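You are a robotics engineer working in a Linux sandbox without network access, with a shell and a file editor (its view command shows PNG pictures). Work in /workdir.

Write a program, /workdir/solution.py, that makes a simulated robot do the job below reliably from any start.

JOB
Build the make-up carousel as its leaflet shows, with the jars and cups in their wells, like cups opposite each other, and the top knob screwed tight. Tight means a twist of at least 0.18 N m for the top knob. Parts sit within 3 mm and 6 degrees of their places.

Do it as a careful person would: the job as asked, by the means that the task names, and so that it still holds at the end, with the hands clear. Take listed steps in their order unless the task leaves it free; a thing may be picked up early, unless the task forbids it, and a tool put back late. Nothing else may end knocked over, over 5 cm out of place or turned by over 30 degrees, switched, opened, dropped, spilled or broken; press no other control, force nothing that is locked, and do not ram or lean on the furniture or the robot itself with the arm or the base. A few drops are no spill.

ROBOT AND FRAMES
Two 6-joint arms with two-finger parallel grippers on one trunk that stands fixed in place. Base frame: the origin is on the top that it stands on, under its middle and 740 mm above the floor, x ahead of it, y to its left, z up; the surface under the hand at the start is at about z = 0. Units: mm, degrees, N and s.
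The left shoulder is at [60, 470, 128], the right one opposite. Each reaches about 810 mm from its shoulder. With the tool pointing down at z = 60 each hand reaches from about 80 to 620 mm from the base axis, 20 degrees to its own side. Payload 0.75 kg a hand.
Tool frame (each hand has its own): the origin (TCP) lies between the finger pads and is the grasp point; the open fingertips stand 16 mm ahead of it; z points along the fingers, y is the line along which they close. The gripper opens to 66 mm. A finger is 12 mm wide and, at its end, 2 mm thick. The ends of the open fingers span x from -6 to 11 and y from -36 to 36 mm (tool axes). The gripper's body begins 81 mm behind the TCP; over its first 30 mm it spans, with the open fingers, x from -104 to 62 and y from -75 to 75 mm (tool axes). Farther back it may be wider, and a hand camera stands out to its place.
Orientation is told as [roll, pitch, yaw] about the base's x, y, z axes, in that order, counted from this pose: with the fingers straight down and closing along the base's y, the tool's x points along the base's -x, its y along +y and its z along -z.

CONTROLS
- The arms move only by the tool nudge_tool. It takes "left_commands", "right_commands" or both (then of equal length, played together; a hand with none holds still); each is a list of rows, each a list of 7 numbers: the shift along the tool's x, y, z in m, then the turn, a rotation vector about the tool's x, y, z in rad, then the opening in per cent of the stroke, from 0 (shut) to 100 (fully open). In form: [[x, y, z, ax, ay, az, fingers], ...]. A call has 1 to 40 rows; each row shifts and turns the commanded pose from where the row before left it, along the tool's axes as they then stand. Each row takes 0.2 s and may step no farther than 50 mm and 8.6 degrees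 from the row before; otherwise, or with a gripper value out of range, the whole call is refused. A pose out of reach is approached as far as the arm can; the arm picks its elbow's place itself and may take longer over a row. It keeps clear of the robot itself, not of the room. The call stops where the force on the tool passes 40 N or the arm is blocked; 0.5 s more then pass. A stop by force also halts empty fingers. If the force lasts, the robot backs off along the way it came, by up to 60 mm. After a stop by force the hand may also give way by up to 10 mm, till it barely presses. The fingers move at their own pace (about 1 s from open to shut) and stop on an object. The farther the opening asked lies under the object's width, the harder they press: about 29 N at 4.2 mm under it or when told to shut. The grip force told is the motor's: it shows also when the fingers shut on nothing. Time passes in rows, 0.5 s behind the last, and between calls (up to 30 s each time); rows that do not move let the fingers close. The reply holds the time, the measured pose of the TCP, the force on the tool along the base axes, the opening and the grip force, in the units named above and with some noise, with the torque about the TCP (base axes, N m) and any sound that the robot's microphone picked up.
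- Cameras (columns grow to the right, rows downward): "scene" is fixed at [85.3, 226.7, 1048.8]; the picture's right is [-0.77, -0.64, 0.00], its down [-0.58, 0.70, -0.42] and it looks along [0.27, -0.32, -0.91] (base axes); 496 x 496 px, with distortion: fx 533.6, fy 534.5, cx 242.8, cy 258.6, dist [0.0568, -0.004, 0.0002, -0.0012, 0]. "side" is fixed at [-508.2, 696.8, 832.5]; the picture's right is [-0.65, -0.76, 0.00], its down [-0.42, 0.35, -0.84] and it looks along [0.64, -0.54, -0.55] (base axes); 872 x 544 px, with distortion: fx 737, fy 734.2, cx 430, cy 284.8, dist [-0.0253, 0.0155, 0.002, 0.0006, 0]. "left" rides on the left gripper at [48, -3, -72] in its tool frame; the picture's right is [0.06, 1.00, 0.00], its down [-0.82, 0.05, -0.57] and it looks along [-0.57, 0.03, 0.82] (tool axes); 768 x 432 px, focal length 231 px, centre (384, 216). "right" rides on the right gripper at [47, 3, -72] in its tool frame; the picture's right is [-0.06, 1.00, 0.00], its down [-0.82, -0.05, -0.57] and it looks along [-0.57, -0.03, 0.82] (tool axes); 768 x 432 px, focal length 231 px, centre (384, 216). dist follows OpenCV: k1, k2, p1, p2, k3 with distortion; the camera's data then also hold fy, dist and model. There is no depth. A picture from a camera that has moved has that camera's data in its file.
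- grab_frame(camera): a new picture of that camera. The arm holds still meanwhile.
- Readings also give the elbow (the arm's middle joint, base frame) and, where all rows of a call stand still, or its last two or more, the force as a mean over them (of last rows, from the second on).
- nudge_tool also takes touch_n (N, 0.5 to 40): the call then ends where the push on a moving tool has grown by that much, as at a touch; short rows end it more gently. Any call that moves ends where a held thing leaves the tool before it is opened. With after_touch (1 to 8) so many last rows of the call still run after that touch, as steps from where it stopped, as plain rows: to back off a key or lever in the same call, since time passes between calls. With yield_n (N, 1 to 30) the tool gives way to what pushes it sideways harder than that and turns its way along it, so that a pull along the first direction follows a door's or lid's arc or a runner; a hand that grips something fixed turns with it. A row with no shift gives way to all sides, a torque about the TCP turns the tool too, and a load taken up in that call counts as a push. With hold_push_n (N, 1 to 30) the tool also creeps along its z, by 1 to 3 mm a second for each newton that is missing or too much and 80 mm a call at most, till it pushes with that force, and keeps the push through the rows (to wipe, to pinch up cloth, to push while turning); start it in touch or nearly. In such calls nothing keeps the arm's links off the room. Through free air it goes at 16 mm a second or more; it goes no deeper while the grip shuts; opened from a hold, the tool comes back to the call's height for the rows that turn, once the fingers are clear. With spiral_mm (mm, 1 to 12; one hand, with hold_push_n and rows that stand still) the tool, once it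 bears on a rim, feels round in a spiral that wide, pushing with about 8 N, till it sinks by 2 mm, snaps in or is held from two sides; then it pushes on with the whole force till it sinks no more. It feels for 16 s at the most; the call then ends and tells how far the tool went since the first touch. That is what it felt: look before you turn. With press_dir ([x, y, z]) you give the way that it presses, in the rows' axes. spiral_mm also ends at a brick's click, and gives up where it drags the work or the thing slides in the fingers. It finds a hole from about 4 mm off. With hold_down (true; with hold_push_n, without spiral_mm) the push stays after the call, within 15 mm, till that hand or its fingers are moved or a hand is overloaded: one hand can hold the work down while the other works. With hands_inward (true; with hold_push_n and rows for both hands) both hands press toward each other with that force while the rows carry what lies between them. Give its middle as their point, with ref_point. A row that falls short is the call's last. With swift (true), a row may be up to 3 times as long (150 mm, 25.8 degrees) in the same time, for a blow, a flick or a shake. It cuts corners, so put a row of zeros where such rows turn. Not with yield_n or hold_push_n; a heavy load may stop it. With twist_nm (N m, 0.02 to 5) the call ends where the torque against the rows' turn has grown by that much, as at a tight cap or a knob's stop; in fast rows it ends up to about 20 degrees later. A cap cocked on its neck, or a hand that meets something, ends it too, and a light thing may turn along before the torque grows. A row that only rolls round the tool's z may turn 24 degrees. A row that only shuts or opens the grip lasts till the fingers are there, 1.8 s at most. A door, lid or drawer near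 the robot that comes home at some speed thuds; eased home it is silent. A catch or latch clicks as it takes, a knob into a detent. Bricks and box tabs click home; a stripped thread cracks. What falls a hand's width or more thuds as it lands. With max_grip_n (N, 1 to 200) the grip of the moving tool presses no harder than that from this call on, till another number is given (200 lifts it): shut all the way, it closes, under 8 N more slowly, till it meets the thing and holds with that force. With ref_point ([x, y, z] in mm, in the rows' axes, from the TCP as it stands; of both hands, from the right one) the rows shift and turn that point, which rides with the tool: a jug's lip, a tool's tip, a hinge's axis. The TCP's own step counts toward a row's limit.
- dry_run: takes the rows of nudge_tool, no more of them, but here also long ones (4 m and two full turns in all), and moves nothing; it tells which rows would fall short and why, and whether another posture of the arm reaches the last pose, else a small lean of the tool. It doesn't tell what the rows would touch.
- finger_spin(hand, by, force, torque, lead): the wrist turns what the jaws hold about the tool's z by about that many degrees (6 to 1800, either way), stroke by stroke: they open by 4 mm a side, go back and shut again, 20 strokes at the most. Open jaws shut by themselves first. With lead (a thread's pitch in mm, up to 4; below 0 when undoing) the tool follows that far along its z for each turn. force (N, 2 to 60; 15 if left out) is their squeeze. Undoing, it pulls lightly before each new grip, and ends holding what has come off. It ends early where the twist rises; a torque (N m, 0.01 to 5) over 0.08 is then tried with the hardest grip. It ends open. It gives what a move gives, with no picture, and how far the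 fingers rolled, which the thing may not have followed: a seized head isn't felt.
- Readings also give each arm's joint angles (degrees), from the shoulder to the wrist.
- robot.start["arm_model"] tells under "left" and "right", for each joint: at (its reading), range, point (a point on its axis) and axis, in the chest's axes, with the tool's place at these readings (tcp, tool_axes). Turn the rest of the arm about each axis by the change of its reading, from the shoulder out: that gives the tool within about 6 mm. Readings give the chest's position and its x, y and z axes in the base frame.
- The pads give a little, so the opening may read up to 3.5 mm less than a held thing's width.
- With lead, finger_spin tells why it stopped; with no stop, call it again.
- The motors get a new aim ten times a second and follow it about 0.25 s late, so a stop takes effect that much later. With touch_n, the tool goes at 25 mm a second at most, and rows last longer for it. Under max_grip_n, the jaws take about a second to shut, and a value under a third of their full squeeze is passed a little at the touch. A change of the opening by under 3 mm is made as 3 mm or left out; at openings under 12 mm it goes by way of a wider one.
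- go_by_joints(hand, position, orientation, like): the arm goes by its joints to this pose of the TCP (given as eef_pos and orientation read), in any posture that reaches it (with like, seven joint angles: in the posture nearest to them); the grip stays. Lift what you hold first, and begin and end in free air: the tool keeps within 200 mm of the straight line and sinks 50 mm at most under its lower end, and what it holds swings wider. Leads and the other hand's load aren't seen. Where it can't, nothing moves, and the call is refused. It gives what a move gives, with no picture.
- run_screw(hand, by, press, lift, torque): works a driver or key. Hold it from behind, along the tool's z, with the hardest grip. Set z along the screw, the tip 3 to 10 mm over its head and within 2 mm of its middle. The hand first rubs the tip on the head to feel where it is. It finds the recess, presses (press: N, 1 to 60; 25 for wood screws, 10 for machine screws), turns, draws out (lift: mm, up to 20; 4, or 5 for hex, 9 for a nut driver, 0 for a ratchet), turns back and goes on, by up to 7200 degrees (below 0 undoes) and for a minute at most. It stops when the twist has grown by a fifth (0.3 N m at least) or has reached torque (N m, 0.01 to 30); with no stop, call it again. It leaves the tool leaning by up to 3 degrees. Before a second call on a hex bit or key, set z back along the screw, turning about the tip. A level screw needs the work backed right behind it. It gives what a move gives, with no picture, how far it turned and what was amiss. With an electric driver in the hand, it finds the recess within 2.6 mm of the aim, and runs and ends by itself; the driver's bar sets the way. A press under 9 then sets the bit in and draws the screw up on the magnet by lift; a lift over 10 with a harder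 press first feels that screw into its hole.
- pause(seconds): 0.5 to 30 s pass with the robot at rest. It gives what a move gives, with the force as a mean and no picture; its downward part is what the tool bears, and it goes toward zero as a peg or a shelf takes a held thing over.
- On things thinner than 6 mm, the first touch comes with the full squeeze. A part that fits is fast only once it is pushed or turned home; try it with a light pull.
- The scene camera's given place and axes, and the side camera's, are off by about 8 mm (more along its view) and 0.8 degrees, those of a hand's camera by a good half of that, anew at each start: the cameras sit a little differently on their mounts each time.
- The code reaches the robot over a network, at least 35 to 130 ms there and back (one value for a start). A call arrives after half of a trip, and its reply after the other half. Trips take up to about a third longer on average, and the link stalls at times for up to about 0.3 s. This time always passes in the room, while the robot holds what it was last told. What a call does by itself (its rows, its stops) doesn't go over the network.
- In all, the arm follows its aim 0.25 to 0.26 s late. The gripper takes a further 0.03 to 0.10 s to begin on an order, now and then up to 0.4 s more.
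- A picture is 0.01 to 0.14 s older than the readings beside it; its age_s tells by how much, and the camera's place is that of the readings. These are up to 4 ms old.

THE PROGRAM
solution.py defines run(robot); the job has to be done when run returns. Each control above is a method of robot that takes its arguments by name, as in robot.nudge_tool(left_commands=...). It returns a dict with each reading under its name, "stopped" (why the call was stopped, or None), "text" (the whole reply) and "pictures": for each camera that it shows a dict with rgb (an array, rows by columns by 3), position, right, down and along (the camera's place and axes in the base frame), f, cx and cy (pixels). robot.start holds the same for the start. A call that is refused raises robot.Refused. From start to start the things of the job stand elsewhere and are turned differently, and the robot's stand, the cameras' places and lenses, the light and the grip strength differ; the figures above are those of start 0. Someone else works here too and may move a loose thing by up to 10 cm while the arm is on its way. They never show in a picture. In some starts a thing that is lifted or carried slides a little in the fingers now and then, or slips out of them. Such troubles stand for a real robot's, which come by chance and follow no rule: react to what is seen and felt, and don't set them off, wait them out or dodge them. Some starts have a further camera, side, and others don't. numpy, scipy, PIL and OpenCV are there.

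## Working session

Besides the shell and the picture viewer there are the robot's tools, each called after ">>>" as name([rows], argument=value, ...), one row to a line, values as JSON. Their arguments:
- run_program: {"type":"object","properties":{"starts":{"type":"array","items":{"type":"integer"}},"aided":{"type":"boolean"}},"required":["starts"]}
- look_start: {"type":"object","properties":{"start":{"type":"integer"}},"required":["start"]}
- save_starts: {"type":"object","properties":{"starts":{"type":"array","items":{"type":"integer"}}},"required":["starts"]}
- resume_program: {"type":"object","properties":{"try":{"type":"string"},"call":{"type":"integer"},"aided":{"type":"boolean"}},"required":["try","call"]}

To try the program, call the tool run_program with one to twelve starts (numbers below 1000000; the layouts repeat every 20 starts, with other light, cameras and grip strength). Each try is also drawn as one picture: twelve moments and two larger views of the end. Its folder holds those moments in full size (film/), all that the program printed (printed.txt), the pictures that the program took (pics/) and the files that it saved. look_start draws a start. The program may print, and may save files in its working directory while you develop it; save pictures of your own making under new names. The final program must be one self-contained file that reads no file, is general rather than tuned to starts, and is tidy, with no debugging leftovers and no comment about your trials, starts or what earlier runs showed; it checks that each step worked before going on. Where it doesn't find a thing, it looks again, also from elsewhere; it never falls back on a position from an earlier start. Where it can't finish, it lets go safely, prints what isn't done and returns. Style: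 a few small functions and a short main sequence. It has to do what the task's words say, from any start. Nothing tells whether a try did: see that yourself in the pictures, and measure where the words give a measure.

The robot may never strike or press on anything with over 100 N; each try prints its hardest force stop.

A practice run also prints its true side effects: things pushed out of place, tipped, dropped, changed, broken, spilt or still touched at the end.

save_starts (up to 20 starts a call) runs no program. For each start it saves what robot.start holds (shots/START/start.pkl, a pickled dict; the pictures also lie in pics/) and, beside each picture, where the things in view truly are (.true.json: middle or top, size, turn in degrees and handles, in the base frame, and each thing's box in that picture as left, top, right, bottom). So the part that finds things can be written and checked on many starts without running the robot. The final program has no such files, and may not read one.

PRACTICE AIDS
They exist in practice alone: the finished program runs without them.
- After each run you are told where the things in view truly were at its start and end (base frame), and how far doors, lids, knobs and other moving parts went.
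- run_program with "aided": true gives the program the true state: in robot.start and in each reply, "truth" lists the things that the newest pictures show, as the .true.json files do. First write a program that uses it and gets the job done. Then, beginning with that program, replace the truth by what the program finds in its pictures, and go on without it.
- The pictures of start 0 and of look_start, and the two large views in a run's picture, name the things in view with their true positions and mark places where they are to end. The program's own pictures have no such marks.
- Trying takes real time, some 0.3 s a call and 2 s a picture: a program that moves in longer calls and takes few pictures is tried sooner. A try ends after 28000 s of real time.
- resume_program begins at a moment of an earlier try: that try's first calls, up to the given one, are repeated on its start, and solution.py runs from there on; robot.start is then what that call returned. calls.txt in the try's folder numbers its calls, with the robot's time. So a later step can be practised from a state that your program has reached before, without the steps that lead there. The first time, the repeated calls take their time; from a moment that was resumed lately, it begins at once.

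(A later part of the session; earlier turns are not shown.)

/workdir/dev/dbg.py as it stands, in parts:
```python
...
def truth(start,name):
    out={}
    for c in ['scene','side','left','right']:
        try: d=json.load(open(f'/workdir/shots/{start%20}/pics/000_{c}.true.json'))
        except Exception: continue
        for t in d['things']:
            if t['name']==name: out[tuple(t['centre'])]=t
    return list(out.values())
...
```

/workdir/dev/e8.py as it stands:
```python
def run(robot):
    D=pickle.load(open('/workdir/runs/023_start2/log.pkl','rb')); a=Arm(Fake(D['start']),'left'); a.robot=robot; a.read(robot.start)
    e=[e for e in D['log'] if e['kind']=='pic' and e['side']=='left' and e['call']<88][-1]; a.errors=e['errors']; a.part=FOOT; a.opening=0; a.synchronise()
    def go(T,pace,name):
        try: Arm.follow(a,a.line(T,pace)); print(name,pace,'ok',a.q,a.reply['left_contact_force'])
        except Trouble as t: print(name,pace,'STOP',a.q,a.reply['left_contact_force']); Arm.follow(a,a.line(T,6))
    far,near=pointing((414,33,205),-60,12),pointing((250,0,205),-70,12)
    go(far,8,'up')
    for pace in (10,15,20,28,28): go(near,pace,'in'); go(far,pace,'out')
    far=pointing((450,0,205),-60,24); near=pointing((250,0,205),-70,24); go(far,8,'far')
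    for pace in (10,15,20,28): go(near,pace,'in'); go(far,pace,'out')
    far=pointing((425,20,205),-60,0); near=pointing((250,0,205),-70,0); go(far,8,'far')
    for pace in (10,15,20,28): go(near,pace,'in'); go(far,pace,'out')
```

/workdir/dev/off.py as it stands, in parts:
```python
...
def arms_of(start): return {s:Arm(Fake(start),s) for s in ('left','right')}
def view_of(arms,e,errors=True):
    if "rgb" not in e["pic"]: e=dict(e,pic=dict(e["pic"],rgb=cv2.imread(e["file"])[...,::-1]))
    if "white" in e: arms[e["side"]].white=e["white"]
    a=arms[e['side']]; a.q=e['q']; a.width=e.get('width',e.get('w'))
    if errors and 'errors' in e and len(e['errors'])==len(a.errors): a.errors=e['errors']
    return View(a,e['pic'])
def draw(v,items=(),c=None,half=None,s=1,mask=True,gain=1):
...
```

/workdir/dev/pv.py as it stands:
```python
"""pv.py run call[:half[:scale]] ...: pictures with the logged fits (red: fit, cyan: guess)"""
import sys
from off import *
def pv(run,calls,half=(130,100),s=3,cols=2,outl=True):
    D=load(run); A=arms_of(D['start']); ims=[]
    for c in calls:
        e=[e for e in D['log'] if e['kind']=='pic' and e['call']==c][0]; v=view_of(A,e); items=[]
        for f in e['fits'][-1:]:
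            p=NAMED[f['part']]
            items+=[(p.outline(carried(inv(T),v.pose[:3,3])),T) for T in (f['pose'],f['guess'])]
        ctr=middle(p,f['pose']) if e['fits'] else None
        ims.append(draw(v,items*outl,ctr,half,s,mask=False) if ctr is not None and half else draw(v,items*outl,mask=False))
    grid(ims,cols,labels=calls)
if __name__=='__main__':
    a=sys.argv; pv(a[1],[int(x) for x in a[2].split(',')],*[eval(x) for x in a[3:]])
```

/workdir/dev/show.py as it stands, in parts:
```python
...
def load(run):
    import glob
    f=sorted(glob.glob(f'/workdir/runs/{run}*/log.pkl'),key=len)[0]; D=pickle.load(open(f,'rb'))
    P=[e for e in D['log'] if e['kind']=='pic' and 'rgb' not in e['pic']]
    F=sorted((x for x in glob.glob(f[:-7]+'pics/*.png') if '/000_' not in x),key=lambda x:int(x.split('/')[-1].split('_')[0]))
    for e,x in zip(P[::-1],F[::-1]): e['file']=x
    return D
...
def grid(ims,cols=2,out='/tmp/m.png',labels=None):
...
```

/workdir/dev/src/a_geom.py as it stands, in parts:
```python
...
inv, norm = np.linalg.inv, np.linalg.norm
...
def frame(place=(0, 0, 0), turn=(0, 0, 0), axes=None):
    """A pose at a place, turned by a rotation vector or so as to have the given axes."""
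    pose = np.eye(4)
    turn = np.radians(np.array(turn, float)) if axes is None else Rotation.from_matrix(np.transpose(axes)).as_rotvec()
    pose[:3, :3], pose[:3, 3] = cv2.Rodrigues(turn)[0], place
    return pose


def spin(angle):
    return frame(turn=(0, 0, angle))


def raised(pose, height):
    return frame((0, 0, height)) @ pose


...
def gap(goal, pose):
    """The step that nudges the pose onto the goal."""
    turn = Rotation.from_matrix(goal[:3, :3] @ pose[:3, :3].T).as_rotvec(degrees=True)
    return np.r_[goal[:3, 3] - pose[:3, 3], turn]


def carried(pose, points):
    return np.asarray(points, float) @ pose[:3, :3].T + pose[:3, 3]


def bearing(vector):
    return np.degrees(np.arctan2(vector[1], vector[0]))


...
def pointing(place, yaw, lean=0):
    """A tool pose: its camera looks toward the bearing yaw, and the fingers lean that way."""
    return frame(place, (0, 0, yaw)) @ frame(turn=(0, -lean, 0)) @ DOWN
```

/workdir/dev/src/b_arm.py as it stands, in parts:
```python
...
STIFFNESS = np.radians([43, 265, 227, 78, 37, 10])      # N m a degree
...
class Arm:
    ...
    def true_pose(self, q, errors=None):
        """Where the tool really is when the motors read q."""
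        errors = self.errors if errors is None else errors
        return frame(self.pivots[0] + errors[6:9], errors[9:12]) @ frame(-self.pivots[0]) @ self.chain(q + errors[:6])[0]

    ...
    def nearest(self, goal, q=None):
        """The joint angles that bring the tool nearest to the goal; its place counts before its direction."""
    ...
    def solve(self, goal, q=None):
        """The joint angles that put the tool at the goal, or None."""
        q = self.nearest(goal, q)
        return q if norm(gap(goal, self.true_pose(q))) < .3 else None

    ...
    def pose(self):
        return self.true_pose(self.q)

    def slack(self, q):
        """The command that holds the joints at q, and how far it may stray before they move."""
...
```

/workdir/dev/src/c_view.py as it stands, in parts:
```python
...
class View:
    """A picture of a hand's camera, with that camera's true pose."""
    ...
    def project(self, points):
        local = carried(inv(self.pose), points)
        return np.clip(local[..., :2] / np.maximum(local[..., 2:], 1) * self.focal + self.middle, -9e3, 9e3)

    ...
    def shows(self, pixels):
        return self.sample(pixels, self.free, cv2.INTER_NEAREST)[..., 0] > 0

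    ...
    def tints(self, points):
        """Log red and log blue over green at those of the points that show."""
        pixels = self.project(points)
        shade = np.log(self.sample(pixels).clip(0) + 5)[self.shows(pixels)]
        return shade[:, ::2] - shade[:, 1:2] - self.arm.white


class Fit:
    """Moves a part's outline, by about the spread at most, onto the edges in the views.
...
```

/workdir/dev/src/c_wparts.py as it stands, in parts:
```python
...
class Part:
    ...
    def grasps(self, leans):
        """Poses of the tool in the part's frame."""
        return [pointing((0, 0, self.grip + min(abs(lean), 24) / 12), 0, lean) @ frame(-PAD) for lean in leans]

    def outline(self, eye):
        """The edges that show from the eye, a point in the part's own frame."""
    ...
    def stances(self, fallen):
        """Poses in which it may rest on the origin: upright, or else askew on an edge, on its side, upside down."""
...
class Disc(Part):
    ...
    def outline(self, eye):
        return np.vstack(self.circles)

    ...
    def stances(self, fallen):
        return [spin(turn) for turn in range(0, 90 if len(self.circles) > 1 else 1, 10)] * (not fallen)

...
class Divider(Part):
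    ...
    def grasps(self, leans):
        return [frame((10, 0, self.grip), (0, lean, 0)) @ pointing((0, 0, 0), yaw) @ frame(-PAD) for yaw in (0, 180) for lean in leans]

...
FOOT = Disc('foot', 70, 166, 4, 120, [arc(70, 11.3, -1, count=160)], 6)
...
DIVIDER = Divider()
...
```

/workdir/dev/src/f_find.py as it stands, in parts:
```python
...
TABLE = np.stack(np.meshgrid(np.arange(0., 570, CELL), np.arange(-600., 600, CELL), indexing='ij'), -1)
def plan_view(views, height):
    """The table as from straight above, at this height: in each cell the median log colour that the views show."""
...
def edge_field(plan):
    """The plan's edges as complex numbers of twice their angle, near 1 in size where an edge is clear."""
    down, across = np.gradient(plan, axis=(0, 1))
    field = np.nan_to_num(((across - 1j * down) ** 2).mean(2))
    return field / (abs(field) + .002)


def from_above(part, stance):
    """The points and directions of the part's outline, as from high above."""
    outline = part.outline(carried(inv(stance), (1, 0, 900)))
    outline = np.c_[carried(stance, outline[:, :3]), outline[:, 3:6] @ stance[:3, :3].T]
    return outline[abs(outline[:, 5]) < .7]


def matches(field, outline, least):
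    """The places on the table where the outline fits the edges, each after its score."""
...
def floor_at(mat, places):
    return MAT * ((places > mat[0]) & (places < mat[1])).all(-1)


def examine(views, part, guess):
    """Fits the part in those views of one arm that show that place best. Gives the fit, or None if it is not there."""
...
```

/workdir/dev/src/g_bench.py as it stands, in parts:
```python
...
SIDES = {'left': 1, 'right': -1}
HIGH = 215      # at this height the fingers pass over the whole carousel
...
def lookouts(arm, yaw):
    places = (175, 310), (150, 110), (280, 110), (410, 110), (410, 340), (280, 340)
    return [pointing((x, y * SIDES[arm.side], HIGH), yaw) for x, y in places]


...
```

View /workdir/start0/pics/000_scene.png

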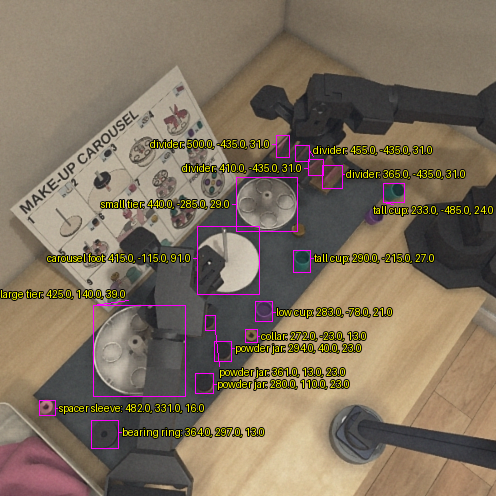

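View /workdir/start0/pics/000_side.png

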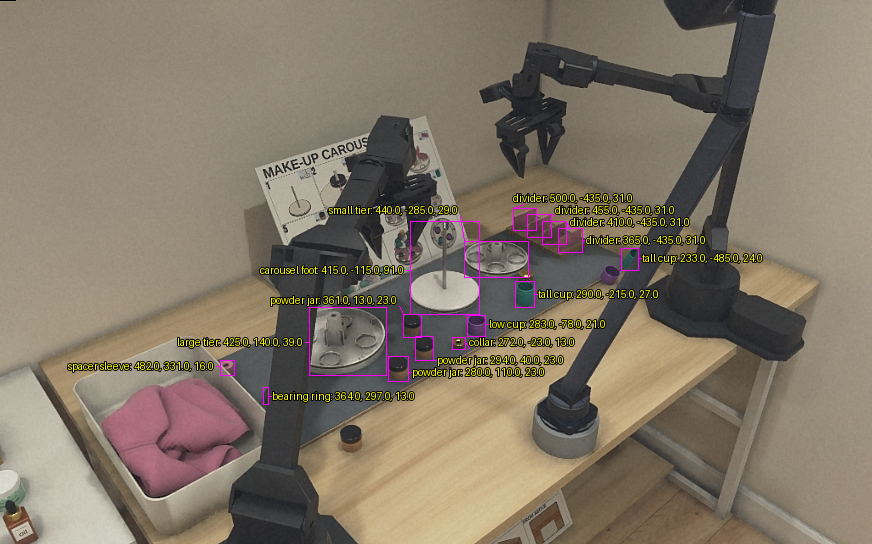

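```bash
cd /workdir/dev; cat > t17.py <<'E'
from off import *
for n in range(20):
    S=pickle.load(open(f'/workdir/shots/{n}/start.pkl','rb')); A=arms_of(S)
    t=truth(n,'carousel foot')[0]; p=np.array([*t['centre'][:2],8])
    out=[]
    for side,a in A.items():
        a.part=FOOT
        if norm(p-a.pivots[0])>680: continue
        row=[]
        for lean in (0,12,30,45,60,75):
            b=bearing(p-a.pivots[0]); T=frame(p)@spin(b)@FOOT.grasps([lean])[0]
            q=a.solve(T); q2=a.solve(raised(T,70))
            f=lambda q: np.nan if q is None else (q-a.slack(q)[0])[1]*STIFFNESS[1]
            row.append('%.1f/%.1f'%(f(q),f(q2)))
        out.append(side[0]+' '+' '.join(row))
    print(n,p[:2],' | '.join(out))
print(A['left'].limits)
E
python t17.py
```

```text
0 [ 415. -115.] r 8.9/9.0 8.4/8.4 7.6/7.5 7.2/7.0 6.9/6.7 6.9/6.6
1 [390. -85.] l nan/nan nan/nan 10.7/10.7 10.1/10.1 9.8/9.7 9.7/9.5 | r 9.0/9.1 8.5/8.5 7.8/7.7 7.3/7.1 7.0/6.8 7.0/6.7
2 [412.  37.] l 10.2/nan 9.6/9.6 8.8/8.8 8.3/8.2 8.1/7.9 8.0/7.7 | r nan/nan nan/nan 10.0/10.1 9.5/9.5 9.2/9.1 9.1/8.9
3 [423.  57.] l 10.0/nan 9.4/9.4 8.6/8.6 8.2/8.0 7.9/7.7 7.8/7.6 | r nan/nan nan/nan 10.5/10.6 10.0/9.9 9.7/9.6 9.6/9.4
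4 [421.  31.] l nan/nan 9.8/9.9 9.0/9.0 8.6/8.4 8.3/8.1 8.2/7.9 | r nan/nan nan/nan 10.1/10.1 9.6/9.5 9.2/9.1 9.2/8.9
5 [425. -93.] l nan/nan nan/nan 11.2/nan 10.6/10.6 10.3/10.2 10.2/10.0 | r 9.4/9.5 8.9/8.9 8.1/8.0 7.7/7.5 7.4/7.2 7.4/7.0
6 [429.  36.] l nan/nan 9.8/9.9 9.1/9.0 8.6/8.5 8.3/8.1 8.2/8.0 | r nan/nan nan/nan 10.2/10.3 9.7/9.7 9.4/9.3 9.3/9.1
7 [418.  33.] l 10.4/nan 9.7/9.8 9.0/8.9 8.5/8.4 8.2/8.0 8.1/7.9 | r nan/nan nan/nan 10.1/10.1 9.6/9.5 9.2/9.1 9.1/8.9
8 [437. -33.] l nan/nan nan/nan 10.3/10.3 9.8/9.7 9.5/9.3 9.4/9.2 | r nan/nan 10.0/10.1 9.2/9.2 8.7/8.6 8.4/8.3 8.4/8.1
9 [450.   2.] l nan/nan 10.8/nan 9.9/9.9 9.4/9.3 9.1/8.9 9.0/8.8 | r nan/nan nan/nan 9.9/9.9 9.4/9.4 9.1/9.0 9.1/8.8
10 [390.  15.] l 10.3/nan 9.7/9.7 8.9/8.8 8.4/8.3 8.1/7.9 8.1/7.8 | r nan/nan 10.2/nan 9.4/9.4 8.9/8.8 8.6/8.4 8.6/8.3
11 [390.  15.] l 10.3/nan 9.7/9.7 8.9/8.8 8.4/8.3 8.1/7.9 8.1/7.8 | r nan/nan 10.2/nan 9.4/9.4 8.9/8.8 8.6/8.5 8.6/8.3
12 [390.  15.] l 10.3/nan 9.7/9.7 8.9/8.8 8.4/8.3 8.1/7.9 8.1/7.8 | r nan/nan 10.2/nan 9.4/9.4 8.9/8.8 8.6/8.5 8.6/8.3
13 [390.  15.] l 10.3/nan 9.7/9.7 8.9/8.8 8.4/8.3 8.1/7.9 8.1/7.8 | r nan/nan 10.2/nan 9.4/9.4 8.9/8.8 8.6/8.4 8.6/8.3
14 [445. -95.] r 9.7/nan 9.1/9.1 8.4/8.3 7.9/7.8 7.6/7.4 7.6/7.3
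15 [402.  37.] l 10.0/nan 9.4/9.5 8.7/8.6 8.2/8.1 7.9/7.7 7.9/7.6 | r nan/nan nan/nan 9.9/9.9 9.4/9.3 9.1/9.0 9.0/8.8
16 [400.  -9.] l nan/nan 10.2/nan 9.4/9.4 8.9/8.8 8.7/8.5 8.6/8.3 | r nan/nan 9.9/10.0 9.1/9.1 8.6/8.5 8.4/8.2 8.3/8.0
17 [390.  15.] l 10.3/nan 9.7/9.7 8.9/8.8 8.4/8.3 8.1/7.9 8.1/7.8 | r nan/nan 10.2/nan 9.4/9.4 8.9/8.8 8.6/8.4 8.6/8.3
18 [390.  15.] l 10.3/nan 9.7/9.7 8.9/8.8 8.4/8.3 8.1/7.9 8.1/7.8 | r nan/nan 10.2/nan 9.4/9.4 8.9/8.8 8.6/8.5 8.6/8.3
19 [390. -85.] l nan/nan nan/nan 10.7/10.7 10.1/10.1 9.8/9.7 9.7/9.5 | r 9.0/9.1 8.5/8.5 7.8/7.7 7.3/7.1 7.0/6.8 7.0/6.7
[[-171.  -26.    6. -171. -101. -171.]
 [ 171.   66.  174.  171.  113.  171.]]
```

```bash
cd /workdir/dev; cat sv.py; cat t16.py; cat mklay.py; sed -n 1,200p ../runs/023_start1/printed.txt | cut -c1-220
```

```text
from off import *
RUNS={5:'021',**{s:'022' for s in (0,2,6,7,13,16,18)}}
def sviews(s):
    D=load(f'{RUNS[s]}_start{s}'); A=arms_of(D['start'])
    return [view_of(A,e) for e in D['log'] if e['kind']=='pic' and e['tag'] in ('survey','cal')]
from sv import *
import sys
def white(V,s):
    for side in ('left','right'):
        t=truth(s,'large tier' if side=='left' else 'small tier')[0]['centre']; W=[v for v in V if v.arm.side==side]
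        W[0].arm.white=np.median(np.vstack([v.tints(arc(45,12,0,t[:2],60)[:,:3]) for v in W]),0)
if __name__=='__main__':
  for s in map(int,sys.argv[1:]):
    V=sviews(s); white(V,s); t0=time.time(); mat=find_mat(V); W=locate(V,mat,[p for p in PARTS for _ in range(p.count)])
    say('start',s,'mat',*mat,len(W),time.time()-t0); print('  ',*['%s %.2f(%d,%d,%.0f%s)'%(t.part.name.split()[-1 if t.part in(KNOB,SLEEVE) else 0][:3],t.support,*t.pose[:3,3],'/%d'%tilt(t.pose) if tilt(t.pose)>1 else '') for t in W])
from t16 import *
for s in (0,2,5,6,7,13,16,18):
    V=sviews(s); white(V,s); mat=find_mat(V); W=locate(V,mat,[]); print(s,len(W))
    pickle.dump(dict(mat=mat,loose=[(t.part.name,t.pose) for t in W]),open(f'lay/{s}.pkl','wb'))
STEP 0  call 2 t 2.10
calibrated 20 0.33
survey 24 pictures [244.5 -502.5] [523.5 334.5] lar(423,140,8) sma(427,-300,8) foo(389,-84,8) div(365,-433,11) div(410,-434,11) div(455,-434,11) div(499,-433,11) rin(168,124,0) tal(251,-491,8) tal(270,-125,8) low(306,-39
 pick foot right [389.1 -84.4 8.0] tilt 0.00 lean 0.00 yaw 40.00 t 141.70
   sight #78 [-0.0 0.3 0.2 -0.0 0.0 0.0] 0.96 0.96
   settle 1 [0.4 -0.0 0.8]
   sight #81 [0.3 -0.1 -0.2 -0.1 0.0 0.0] 0.96 0.85
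   move [-0.1 -0.2 0.2] [-3.2 -2.1 -1.6]
   grip 7.60 25.00
 set down [162.0 -24.0 0.0]
   held 7.6 #88 [-0.0 0.2 -0.1 -0.2 0.0 -0.0] 0.93 0.72
   move [-0.1 1.2 0.3] [0.9 0.6 -7.0]
   move [-0.2 0.0 1.2] [-0.4 0.1 3.0]
   sight #93 [-0.2 -0.3 -1.0 -0.0 0.2 0.0] 0.78 0.92
STEP 1 bearing ring call 93 t 197.60
 plan bearing ring -1.27 0 cpu 1.00
 pick bearing ring left [168.1 124.6 0.0] tilt 0.00 lean 0.00 yaw -79.99 t 197.60
   sight #100 [0.0 -0.4 -0.7 0.1 -0.1 0.0] 0.85 1.00
   settle 1 [0.2 1.0 0.5]
   sight #103 [0.1 0.0 -0.1 0.0 -0.1 0.0] 0.90 1.00
   move [-0.4 0.6 -0.0] [1.3 -0.2 -0.9]
   grip 46.80 25.60
 insert [161.5 -24.7 13.0] yaw -80.09
   held 46.8 #110 [-0.2 -0.3 0.1 -0.2 -0.4 0.0] 0.83 0.81
   base #110 [-0.0 -0.3 0.8 0.0 0.1 0.0] 0.94 0.72
   settle 1 [0.1 -0.3 0.1]
   move [0.4 -0.1 -2.0] [-0.6 1.6 -1.7]
   move [-0.0 -0.6 2.9] [-0.4 -2.2 0.0]
   base #116 [-0.1 -0.0 0.1 0.1 0.2 0.0] 0.87 1.00
   seated #116 [0.2 -1.0 -0.9 -4.7 -0.3 0.0] 0.92 1.00
STEP 2 large tier call 116 t 241.90
 plan large tier -8.05 0 cpu 0.22
   base #120 [-0.3 0.0 -1.5 0.1 0.3 0.0] 0.94 1.00
 pick large tier left [423.3 140.6 8.0] tilt 0.00 lean 0.00 yaw -39.80 t 249.60
   sight #124 [0.3 -0.2 -0.3 0.1 -0.0 -0.1] 0.91 0.82
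   settle 1 [0.3 -0.8 0.8]
   sight #127 [-0.1 0.2 0.3 0.1 0.1 0.1] 0.88 0.74
   move [0.9 -0.7 0.5] [1.4 -1.7 -0.1]
   grip 25.20 24.70
 insert [161.1 -25.0 22.5] yaw -0.07
   held 25.2 #134 [0.4 0.3 0.4 0.1 -0.0 -0.0] 0.84 0.64
   base #134 [0.0 0.0 0.0 0.0 0.0 0.0] 0.00 0.00
   settle 7 [0.9 0.3 -0.1]
   move [1.0 -1.2 -1.5] [1.1 -6.0 0.4]
   move [0.4 -1.0 2.5] [0.4 0.3 -0.9]
   base #146 [3.1 -1.1 1.2 -0.0 -0.0 -0.0] 0.15 1.00
   seated #146 [0.3 -0.9 1.3 -0.1 -0.0 0.3] 0.83 0.98
STEP 3 divider call 146 t 300.50
 plan divider -2.79 0 cpu 0.32
 pick divider right [365.1 -433.7 11.0] tilt 0.00 lean 10.00 yaw 90.07 t 300.50
   sight #153 [0.0 -0.6 -1.6 -0.1 -0.0 0.1] 0.96 1.00
   settle 1 [-0.1 -0.1 0.7]
   sight #156 [0.2 0.2 -0.6 -0.0 -0.0 0.1] 0.75 1.00
   move [-0.6 0.5 -0.3] [0.3 1.0 0.2]
   grip 2.90 25.00
 insert [193.6 -63.8 26.5] yaw -49.90
   held 2.9 #164 [1.5 -1.1 -0.1 -0.6 0.4 0.0] 0.71 0.46
   base #164 [-0.1 0.8 1.1 -0.1 -0.1 0.0] 0.79 0.53
   settle 1 [0.1 0.3 0.1]
   move [-0.1 0.5 0.9] [-1.1 -0.5 -0.9]
   move [0.3 -0.4 0.5] [-1.4 -2.8 -0.9]
   move [0.4 -0.2 0.6] [-0.9 -1.9 -1.1]
   move [1.3 0.4 2.0] [0.3 -1.5 0.9]
   base #172 [0.1 1.7 0.0 0.0 0.1 0.2] 0.80 0.53
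   seated #172 [-0.3 0.5 -3.7 1.5 1.6 -0.4] 1.00 1.00
!! 354#172 misplaced divider [-0.3 0.5 -3.7 1.5 1.6 -0.4]
 plan divider -3.36 0 cpu 0.12
 pick divider right [193.4 -60.7 23.8] tilt 2.19 lean 10.00 yaw -49.90 t 354.30
   sight #176 [-0.5 0.0 -1.1 0.9 0.3 0.1] 0.94 1.00
   settle 1 [-0.7 0.1 0.2]
   sight #179 [0.4 0.1 0.4 -0.6 -0.4 0.0] 0.88 1.00
   move [0.8 0.3 -0.1] [-0.1 -2.1 -0.4]
   grip 2.90 25.20
 insert [193.8 -61.2 27.6] yaw -49.16
   held 2.9 #186 [-0.8 1.4 0.4 -0.1 0.7 -0.1] 0.92 0.50
   base #186 [-0.2 -0.6 0.3 -0.0 0.1 2.1] 0.78 0.54
   settle 1 [-0.2 0.3 0.4]
   move [0.3 0.7 0.2] [-0.2 -0.2 -0.2]
   move [-0.1 1.4 -0.1] [0.5 1.4 0.6]
   move [-0.1 0.7 0.2] [-0.3 -0.1 -0.2]
   move [0.2 0.7 0.1] [0.0 -0.5 -0.2]
   base #194 [0.9 -0.0 -0.1 -0.1 0.0 0.4] 0.84 0.52
   seated #194 [-0.3 0.4 -3.5 1.5 2.0 0.0] 1.00 1.00
!! 387#194 misplaced divider [-0.3 0.4 -3.5 1.5 2.0 0.0]
 plan divider -3.42 0 cpu 0.12
 pick divider right [195.9 -59.9 24.3] tilt 2.54 lean 10.00 yaw -46.93 t 387.80
   sight #198 [-0.9 0.9 -1.5 1.1 0.9 -0.2] 0.88 1.00
   settle 1 [-0.7 0.8 1.0]
   sight #201 [0.3 -0.5 0.8 -1.0 -1.2 0.2] 0.88 1.00
   move [0.5 -0.0 -0.2] [0.7 1.2 -1.0]
   grip 2.90 24.60
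 insert [196.1 -60.4 27.7] yaw -47.01
   held 2.9 #208 [-0.9 1.1 0.6 -0.2 1.0 -0.3] 0.85 0.50
   base #208 [-0.5 0.3 -0.1 0.0 0.1 0.5] 0.79 0.54
   settle 1 [-0.2 -0.3 -0.3]
   move [-0.5 0.3 0.8] [-0.9 -1.0 -0.8]
   move [-0.5 0.5 0.1] [-0.7 0.7 -0.8]
   move [-0.0 -0.2 0.7] [-1.4 -1.1 -0.3]
   move [-0.2 -0.2 0.7] [-0.2 -1.2 -0.7]
   base #216 [0.4 -1.1 0.1 -0.2 0.1 0.2] 0.83 0.51
   seated #216 [-0.9 0.9 -5.8 2.6 2.1 -0.5] 1.00 1.00
!! 421#216 misplaced divider [-0.9 0.9 -5.8 2.6 2.1 -0.5]
 plan divider -3.30 0 cpu 0.12
 pick divider right [195.6 -59.8 22.0] tilt 3.34 lean 10.00 yaw -46.66 t 421.20
   sight #220 [-0.1 0.7 -0.1 -0.3 0.1 0.4] 0.96 1.00
   settle 1 [0.2 0.8 0.8]
   sight #223 [0.8 -1.2 1.1 -1.6 -1.6 -0.1] 0.92 1.00
   move [-0.5 0.5 0.4] [-1.2 -0.3 -1.3]
   grip 2.90 25.10
 insert [196.5 -60.7 27.8] yaw -46.39
   held 2.9 #230 [-0.3 -0.6 0.2 -0.3 0.4 -0.6] 0.96 0.46
   base #230 [-0.5 0.5 0.0 0.0 0.0 -0.5] 0.77 0.56
   settle 3 [0.0 0.0 -0.1]
   move [0.1 -0.2 0.1] [-1.6 -0.6 -1.4]
   move [0.6 -0.8 0.2] [-1.2 -3.2 -1.4]
   move [0.1 0.5 0.4] [-1.1 -0.1 -0.9]
   move [0.8 -1.0 0.8] [-1.1 -2.5 0.1]
   base #240 [0.5 0.3 0.2 -0.1 0.1 -0.2] 0.82 0.51
   seated #240 [-2.1 -1.3 -3.2 -1.4 2.8 -0.1] 1.00 1.00
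!! 458#240 misplaced divider [-2.1 -1.3 -3.2 -1.4 2.8 -0.1]
 plan divider -4.77 0 cpu 0.12
 pick divider right [194.0 -61.5 24.7] tilt 3.12 lean 10.00 yaw -47.48 t 458.80
   sight #244 [0.5 -0.9 -0.5 1.0 1.0 -0.0] 0.92 1.00
   settle 3 [-0.1 -0.1 1.2]
   sight #249 [0.0 -0.2 0.2 -0.4 -0.7 0.0] 0.94 1.00
   move [0.1 -0.1 -0.1] [0.2 0.3 -0.3]
   grip 2.90 24.70
 insert [196.0 -60.2 27.9] yaw -46.74
   held 2.9 #256 [-0.0 -0.5 -0.1 -0.2 0.5 -0.4] 1.00 0.46
   base #256 [-1.1 -1.1 0.1 -0.0 -0.0 -2.4] 0.80 0.54
   settle 2 [0.1 0.0 -1.2]
   move [-0.7 -0.3 0.5] [0.0 -1.4 -0.7]
   move [-0.3 0.0 -0.0] [-0.4 0.4 -0.6]
   move [0.0 -0.6 -0.4] [0.0 -0.4 -1.1]
   move [0.6 -0.4 0.5] [-0.9 -1.4 -0.5]
   base #265 [0.0 0.0 -0.2 0.0 0.0 -0.3] 0.82 0.52
   seated #265 [-0.7 0.9 -5.4 2.4 2.4 0.0] 1.00 1.00
!! 498#265 misplaced divider [-0.7 0.9 -5.4 2.4 2.4 0.0]
 plan divider -3.36 0 cpu 0.12
 pick divider right [192.5 -62.0 22.4] tilt 3.38 lean 10.00 yaw -49.58 t 498.80
   sight #269 [-0.3 0.4 -0.2 0.2 0.1 0.1] 0.88 1.00
   settle 1 [-0.1 0.1 0.1]
   sight #272 [1.1 -1.2 0.2 -1.6 -1.5 0.1] 0.81 1.00
   move [0.9 0.4 0.2] [1.3 1.0 0.0]
   grip 2.90 24.90
 insert [193.2 -62.9 27.8] yaw -49.62
   held 2.9 #279 [0.0 0.1 0.3 -0.8 0.4 -0.3] 0.96 0.50
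   base #279 [-0.2 0.3 -0.2 -0.0 -0.1 0.0] 0.79 0.54
   settle 3 [0.2 0.0 0.7]
   move [0.1 -0.2 0.7] [-0.2 0.3 -0.5]
   move [0.6 0.2 0.3] [-0.1 -0.6 -0.6]
   move [0.6 -0.3 0.5] [-0.8 -1.0 -1.0]
   move [0.8 0.0 0.5] [0.4 -2.3 -0.6]
   base #289 [1.1 0.6 0.2 -0.1 -0.1 0.2] 0.84 0.50
   seated #289 [-0.6 0.8 -5.6 2.6 2.4 -0.4] 1.00 1.00
!! 537#289 misplaced divider [-0.6 0.8 -5.6 2.6 2.4 -0.4]
!! 537#289 placed divider: the divider could not be built in
Trouble: the divider could not be built in.
   base #296 [-0.3 0.2 0.1 0.0 0.1 -0.0] 0.88 0.37
survey 12 pictures [244.5 -502.5] [523.5 334.5] sma(427,-300,8) div(409,-434,11) div(455,-435,11) div(454,-420,11) div(494,-416,11) tal(270,-125,8) tal(251,-491,8) low(343,-192,8) low(306,-390,8) jar(278,110,8) jar(278,1
 plan divider -2.93 0 cpu 0.42
 pick divider right [409.8 -434.4 11.0] tilt 0.00 lean 10.00 yaw -89.96 t 582.80
   sight #327 [0.5 0.4 -1.4 0.1 0.0 0.1] 1.00 1.00
   settle 2 [0.2 -0.3 1.0]
   sight #331 [0.0 -0.1 -0.8 0.0 0.0 0.1] 0.96 1.00
   move [-0.6 0.3 0.3] [-0.7 -0.2 -1.2]
   grip 2.90 25.00
 insert [193.9 -61.6 27.9] yaw -49.37
   held 2.9 #338 [1.1 -1.4 -0.1 -0.5 0.1 -0.2] 0.83 0.46
   base #338 [-0.2 0.4 -0.0 0.9 0.8 1.8] 0.78 0.59
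   settle 6 [0.0 -0.2 10.1]
   move [5.1 6.2 21.5] [0.4 -5.1 24.9]
   held 2.9 #347 [-0.2 0.5 0.4 -0.9 -0.2 -0.1] 0.92 0.46
   base #347 [-0.3 -0.5 0.1 0.5 0.2 4.9] 0.78 0.57
   settle 5 [0.4 -0.2 10.5]
   move [4.3 6.2 22.0] [0.8 -2.5 21.9]
   held 2.9 #355 [0.0 -0.0 0.2 0.0 0.1 -0.0] 0.92 0.46
   base #355 [-0.3 -0.2 0.0 0.6 0.4 7.1] 0.76 0.57
   settle 7 [-0.3 -0.1 10.1]
   move [2.9 5.5 21.9] [-0.5 -4.0 21.8]
   held 2.9 #365 [-0.1 -0.1 0.4 -0.0 0.1 -0.1] 0.96 0.46
   base #365 [0.3 0.3 0.0 0.8 0.7 4.9] 0.77 0.56
   settle 7 [0.7 -0.3 10.5]
   move [3.6 5.7 22.0] [0.9 -1.7 21.9]
   held 2.9 #375 [-0.5 -1.0 0.3 -1.2 0.9 -0.0] 0.96 0.46
   base #375 [-0.2 -0.1 0.1 0.7 0.7 6.2] 0.75 0.56
   settle 7 [0.1 -0.7 10.1]
   move [2.2 5.0 21.8] [-0.2 -2.1 21.0]
   held 2.9 #385 [-0.3 -0.6 0.0 -0.2 0.1 -0.6] 0.79 0.46
   base #385 [0.1 0.0 0.2 0.6 0.9 6.9] 0.76 0.56
   settle 2 [0.3 -0.8 10.1]
   move [2.3 -1.4 2.4] [0.3 -0.9 4.4]
   move [4.6 -2.3 5.3] [-0.2 -4.7 3.2]
   move [8.8 -2.3 2.9] [1.3 -2.5 5.7]
   move [9.9 -1.2 6.1] [3.3 -0.3 9.3]
!! 724#392 insert divider: the divider does not go into its place
!! 724#392 divider x6
Trouble: the divider does not go into its place.
 set down [189.0 -213.0 0.0]
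   held 2.9 #397 [-2.8 -0.5 0.4 0.9 -1.0 -0.3] 0.50 0.50
```

```bash
cd /workdir/dev; python pv.py 023_start1 153,156,164,172 '(130,100)' 3
```

```text
(no output)
```

View /tmp/m.png

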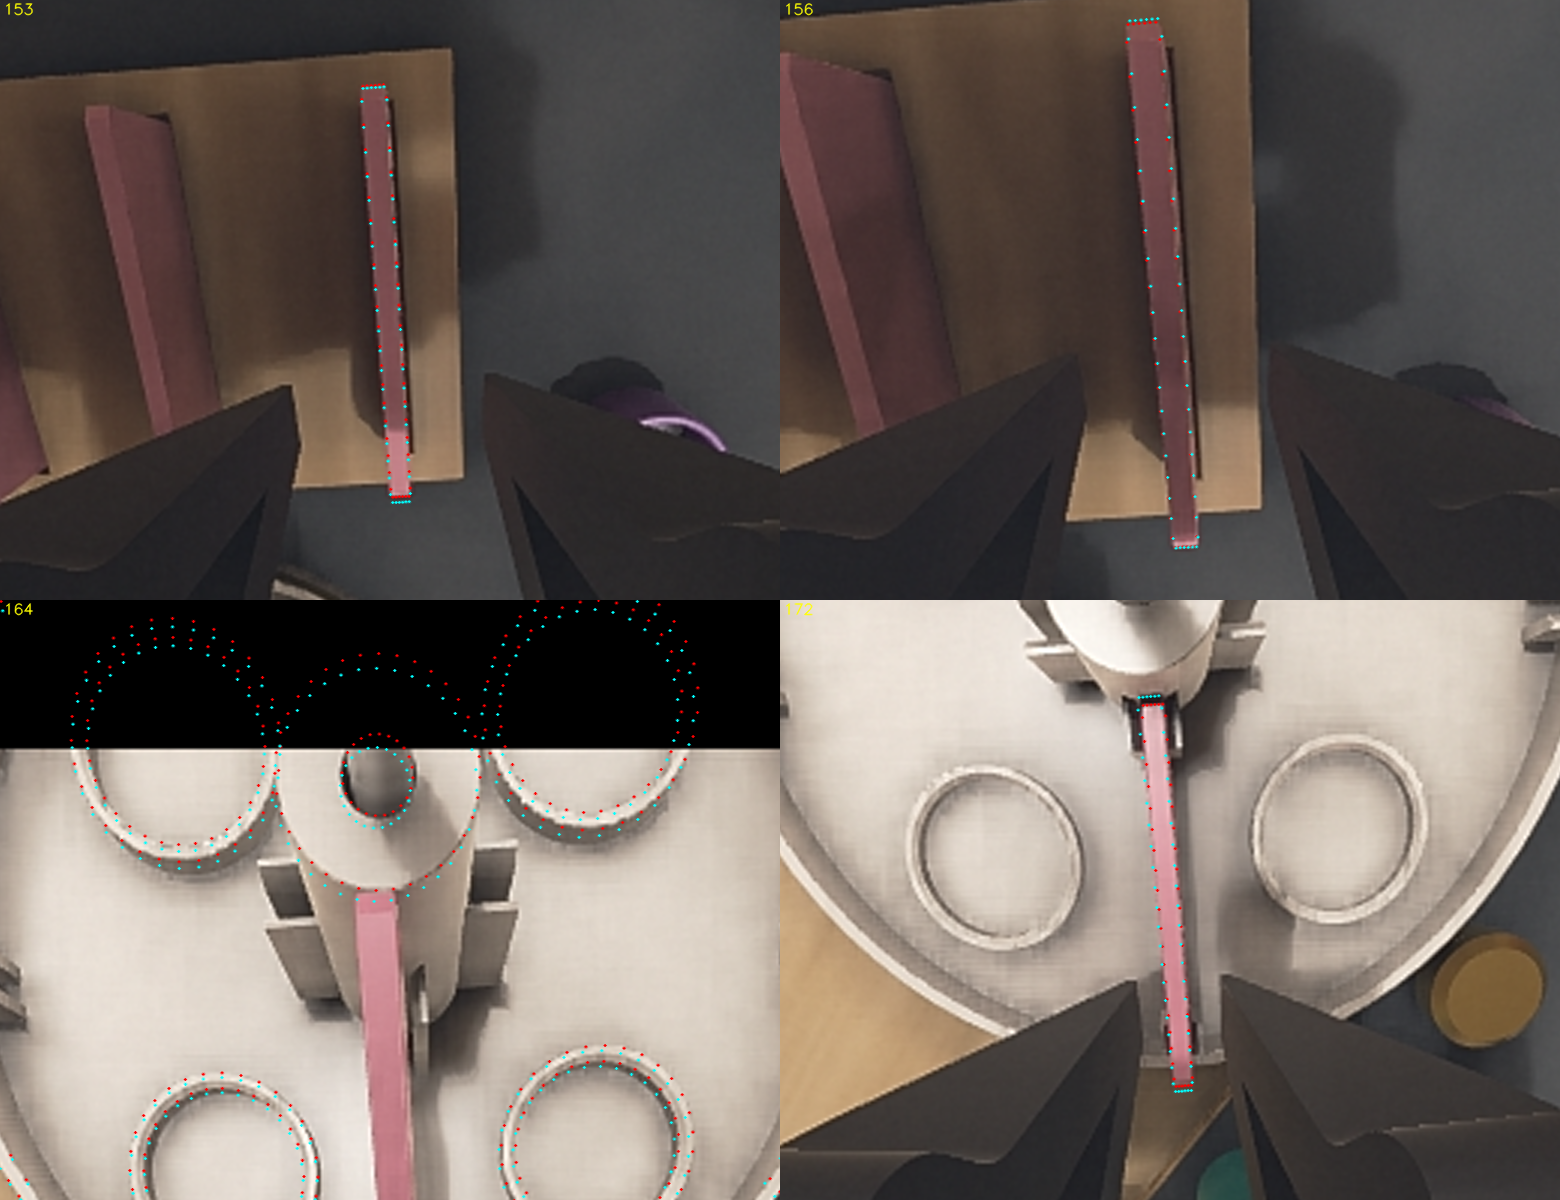

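```bash
cd /workdir/dev; cat > t18.py <<'E'
from off import *
names=set()
for n in range(20):
    out=[];cnt=0
    for name in ['carousel foot','bearing ring','large tier','small tier','divider','powder jar','spacer sleeve','tall cup','low cup','collar','top knob']:
        for t in truth(n,name):
            cnt+=1
            c=t['centre']
            if c[0]<262 and abs(c[1])<330: out.append('%s(%d,%d)'%(name.split()[-1],c[0],c[1]))
    print(n,cnt,*out)
E
python t18.py
```

```text
0 16
1 16 ring(170,125)
2 16 ring(179,251) cup(256,-313)
3 16 ring(132,216)
4 16 cup(119,-328)
5 16 ring(170,192)
6 16 ring(179,291) cup(234,-268)
7 16
8 16
9 16 ring(130,223)
10 16 ring(129,243) cup(171,-301)
11 16
12 16 cup(108,-307)
13 16
14 16 ring(175,121)
15 16
16 16 cup(168,-278)
17 16 cup(181,-303)
18 16 cup(159,-259)
19 16 ring(192,194)
```

```bash
cd /workdir/dev; cat > t19.py <<'E'
from off import *
D=load('023_start2'); A=arms_of(D['start'])
P=[e for e in D['log'] if e['kind']=='pic' and e['tag']=='survey']
print([e['call'] for e in P])
V=[view_of(A,e) for e in P if 165<e['call']<205]
S=D['check'][1]; mat=S['mat']
ds=[p for n,p in S['loose'] if n=='divider']
for p in ds:
    core=carried(p,DIVIDER.core())
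    vs=sorted((v for v in V if v.shows(v.project(core)).mean()>.8),key=lambda v:norm(v.pose[:3,3]-core[0]))
    print(p[:3,3],len(vs),[np.median(v.tints(core),0).round(2) for v in vs[:4]])
    f=examine(V,DIVIDER,p); print(f and (f.support,gap(f.pose,p)))
    print([Fit([v],DIVIDER,p,[1]*6,(2,1.5)).support for v in vs[:4]])
field=edge_field(plan_view(V,floor_at(mat,TABLE)+42))
for st in DIVIDER.stances(False)[8:11]:
    print(sorted([(round(s,2),*pl) for s,pl in matches(field,from_above(DIVIDER,st),.25) if pl[0]>340 and abs(pl[1]+330)<40],reverse=True)[:8])
grid([draw(v,[(DIVIDER.outline(carried(inv(p),v.pose[:3,3])),p) for p in ds],np.array([440,-330,30.]),(130,100),3) for v in vs[:4]])
E
python t19.py
```

```text
[12, 14, 16, 18, 20, 22, 29, 31, 33, 35, 37, 39, 46, 48, 50, 52, 54, 56, 63, 65, 67, 69, 71, 73, 106, 108, 110, 112, 114, 116, 123, 125, 127, 129, 131, 133, 172, 174, 176, 178, 180, 182, 189, 191, 193, 195, 197, 199, 219, 221, 223, 225, 227, 229, 236, 238, 240, 242, 244, 246, 266, 268, 270, 272, 274, 276, 283, 285, 287, 289, 291, 293, 313, 315, 317, 319, 321, 323, 330, 332, 334, 336, 338, 340, 360, 362, 364, 366, 368, 370, 377, 379, 381, 383, 385, 387]
[ 459.3 -330.5   11. ] 3 [array([0.4, 0.1]), array([0.4, 0.1]), array([0.4, 0.1])]
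(np.float64(0.839747064137308), array([ 0. ,  0.4, -0.2, -0.1,  0.2,  0.1]))
[np.float64(0.7361111111111112), np.float64(0.8292682926829268), np.float64(0.8461538461538461)]
[ 414.3 -330.7   11. ] 3 [array([0.4, 0.1]), array([0.4, 0.1]), array([0.4, 0.1])]
(np.float64(0.8450361336946702), array([ 0.3, -0.4, -1.2,  0. ,  0.3,  0.1]))
[np.float64(0.7777777777777778), np.float64(0.9512195121951219), np.float64(0.92)]
[ 369.8 -331.1   11. ] 4 [array([0.3, 0.1]), array([0.4, 0.1]), array([0.4, 0.1]), array([0.4, 0.1])]
(np.float64(0.783831409357356), array([-0.1,  0.1, -0.3, -0.3, -0.1, -0.2]))
[np.float64(0.6923076923076923), np.float64(0.875), np.float64(0.8387096774193549), np.float64(0.7428571428571429)]
[ 504.8 -330.    11. ] 1 [array([0.4, 0.1])]
(np.float64(0.6923076923076923), array([-3.3,  1.1, -0.5,  0. ,  0.1,  0.1]))
[np.float64(0.5961538461538461)]
[(np.float64(0.59), np.float64(459.0), np.float64(-327.0)), (np.float64(0.54), np.float64(417.0), np.float64(-330.0)), (np.float64(0.48), np.float64(417.0), np.float64(-342.0)), (np.float64(0.47), np.float64(375.0), np.float64(-330.0)), (np.float64(0.44), np.float64(360.0), np.float64(-309.0)), (np.float64(0.33), np.float64(507.0), np.float64(-327.0)), (np.float64(0.33), np.float64(369.0), np.float64(-363.0)), (np.float64(0.3), np.float64(357.0), np.float64(-354.0))]
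[(np.float64(0.81), np.float64(414.0), np.float64(-330.0)), (np.float64(0.8), np.float64(459.0), np.float64(-330.0)), (np.float64(0.77), np.float64(369.0), np.float64(-330.0)), (np.float64(0.5), np.float64(369.0), np.float64(-309.0)), (np.float64(0.37), np.float64(501.0), np.float64(-327.0)), (np.float64(0.32), np.float64(369.0), np.float64(-360.0)), (np.float64(0.29), np.float64(504.0), np.float64(-348.0)), (np.float64(0.29), np.float64(447.0), np.float64(-303.0))]
[(np.float64(0.61), np.float64(414.0), np.float64(-330.0)), (np.float64(0.6), np.float64(456.0), np.float64(-327.0)), (np.float64(0.58), np.float64(366.0), np.float64(-330.0)), (np.float64(0.54), np.float64(372.0), np.float64(-309.0)), (np.float64(0.4), np.float64(501.0), np.float64(-330.0)), (np.float64(0.38), np.float64(462.0), np.float64(-312.0)), (np.float64(0.37), np.float64(465.0), np.float64(-363.0)), (np.float64(0.37), np.float64(417.0), np.float64(-309.0))]
```

View /tmp/m.png

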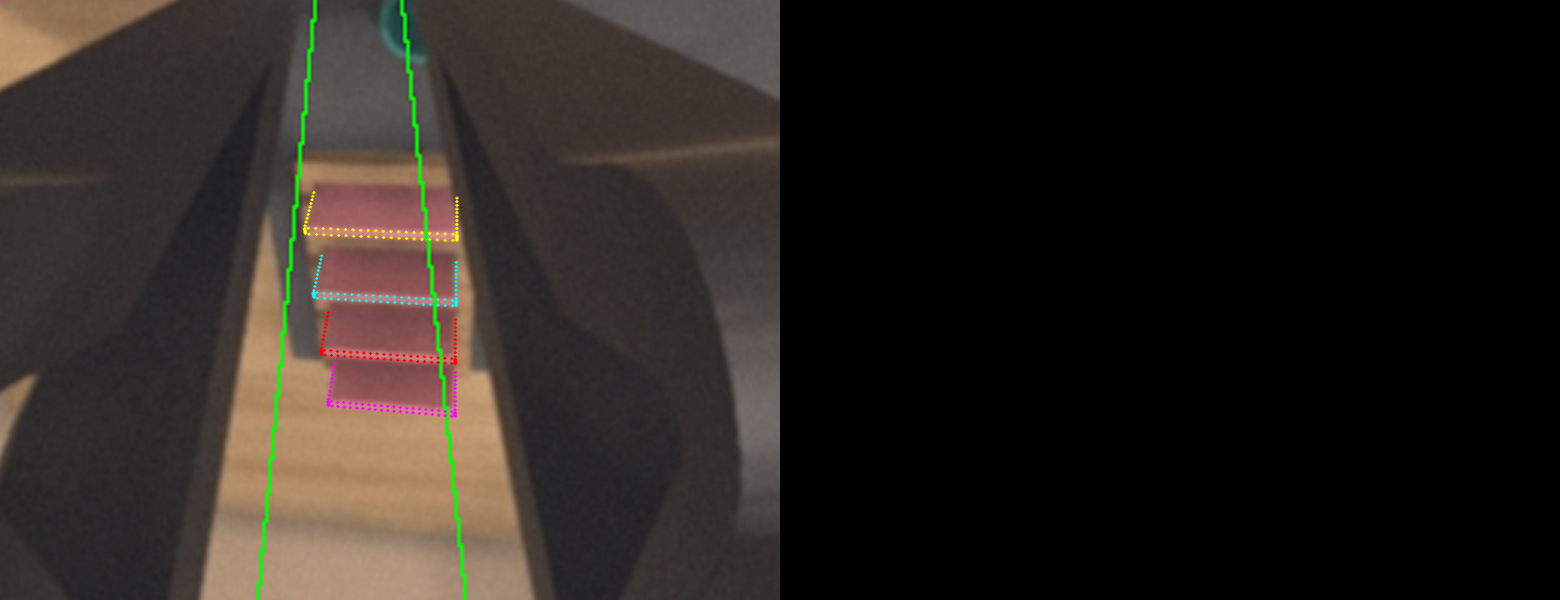

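```bash
cd /workdir/dev; cat > t20.py <<'E'
from off import *
D=load('023_start2'); A=arms_of(D['start'])
P=[e for e in D['log'] if e['kind']=='pic' and e['tag']=='survey']
pic=dict(P[0]['pic'],rgb=np.zeros((432,768,3),np.uint8))
def cover(toolsf,width):
    out=[]
    for a in A.values():
        cnt=0
        for T in toolsf(a):
            q=a.nearest(T); a.q=q; a.width=width; v=View(a,pic)
            if norm(gap(T,a.true_pose(q)))>1: print('short',T[:3,3],gap(T,a.true_pose(q)))
            pts=np.dstack([TABLE,30+0*TABLE[...,0]]); rays=v.pose[:3,3]-pts
            ok=v.shows(v.project(pts))&(rays[...,2]>.55*norm(rays,axis=2))
            cnt=cnt+cv2.erode(ok.astype(np.uint8),np.ones((11,11)))
        out.append(cnt)
    c=np.maximum(*out)[::-1,::-1]
    im=np.array([(0,0,0),(200,0,0),(200,200,0),(0,200,0),(0,200,200),(0,0,255),(255,255,255)]+[(255,255,255)]*5,np.uint8)[c]
    im=cv2.resize(im,None,fx=2,fy=2,interpolation=0)
    for x in range(100,570,100): im[int((570-x)/1.5),::4]=128
    for y in range(-500,600,100): im[::4,int((600-y)/1.5)]=128
    return im
def alt(a):
    s=SIDES[a.side]
    return [pointing((x,y*s,HIGH),yaw*s) for x,y,yaw in ((175,310,0),(150,110,0),(280,110,0),(410,110,0),(440,340,-60),(420,400,60),(280,340,0))]
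ims=[cover(lambda a:lookouts(a,0),66),cover(lambda a:lookouts(a,0),0),cover(lambda a:lookouts(a,45),66),cover(lambda a:lookouts(a,45),0),cover(lambda a:lookouts(a,-90*SIDES[a.side]),0),cover(alt,66)]
V=[view_of(A,e) for e in P if e['call'] in (18,199)]
grid(ims+[draw(v) for v in V])
E
python t20.py
```

```text
short [175. 310. 215.] [-0.2  0.3  0.  -5.7 -4.1  0. ]
short [ 175. -310.  215.] [-0.2 -0.3  0.   5.7 -4.1 -0. ]
short [175. 310. 215.] [-0.2  0.3  0.  -5.7 -4.1  0. ]
short [ 175. -310.  215.] [-0.2 -0.3  0.   5.7 -4.1 -0. ]
short [175. 310. 215.] [-0.2  0.3  0.  -5.7 -4.1  0. ]
short [ 175. -310.  215.] [-0.2 -0.3  0.   5.7 -4.1 -0. ]
short [175. 310. 215.] [-0.2  0.3  0.  -5.7 -4.1  0. ]
short [ 175. -310.  215.] [-0.2 -0.3  0.   5.7 -4.1 -0. ]
short [175. 310. 215.] [-0.2  0.3  0.  -5.7 -4.1 -0. ]
short [ 175. -310.  215.] [-0.2 -0.3  0.   5.7 -4.1  0. ]
short [175. 310. 215.] [-0.2  0.3  0.  -5.7 -4.1  0. ]
short [ 175. -310.  215.] [-0.2 -0.3  0.   5.7 -4.1 -0. ]
```

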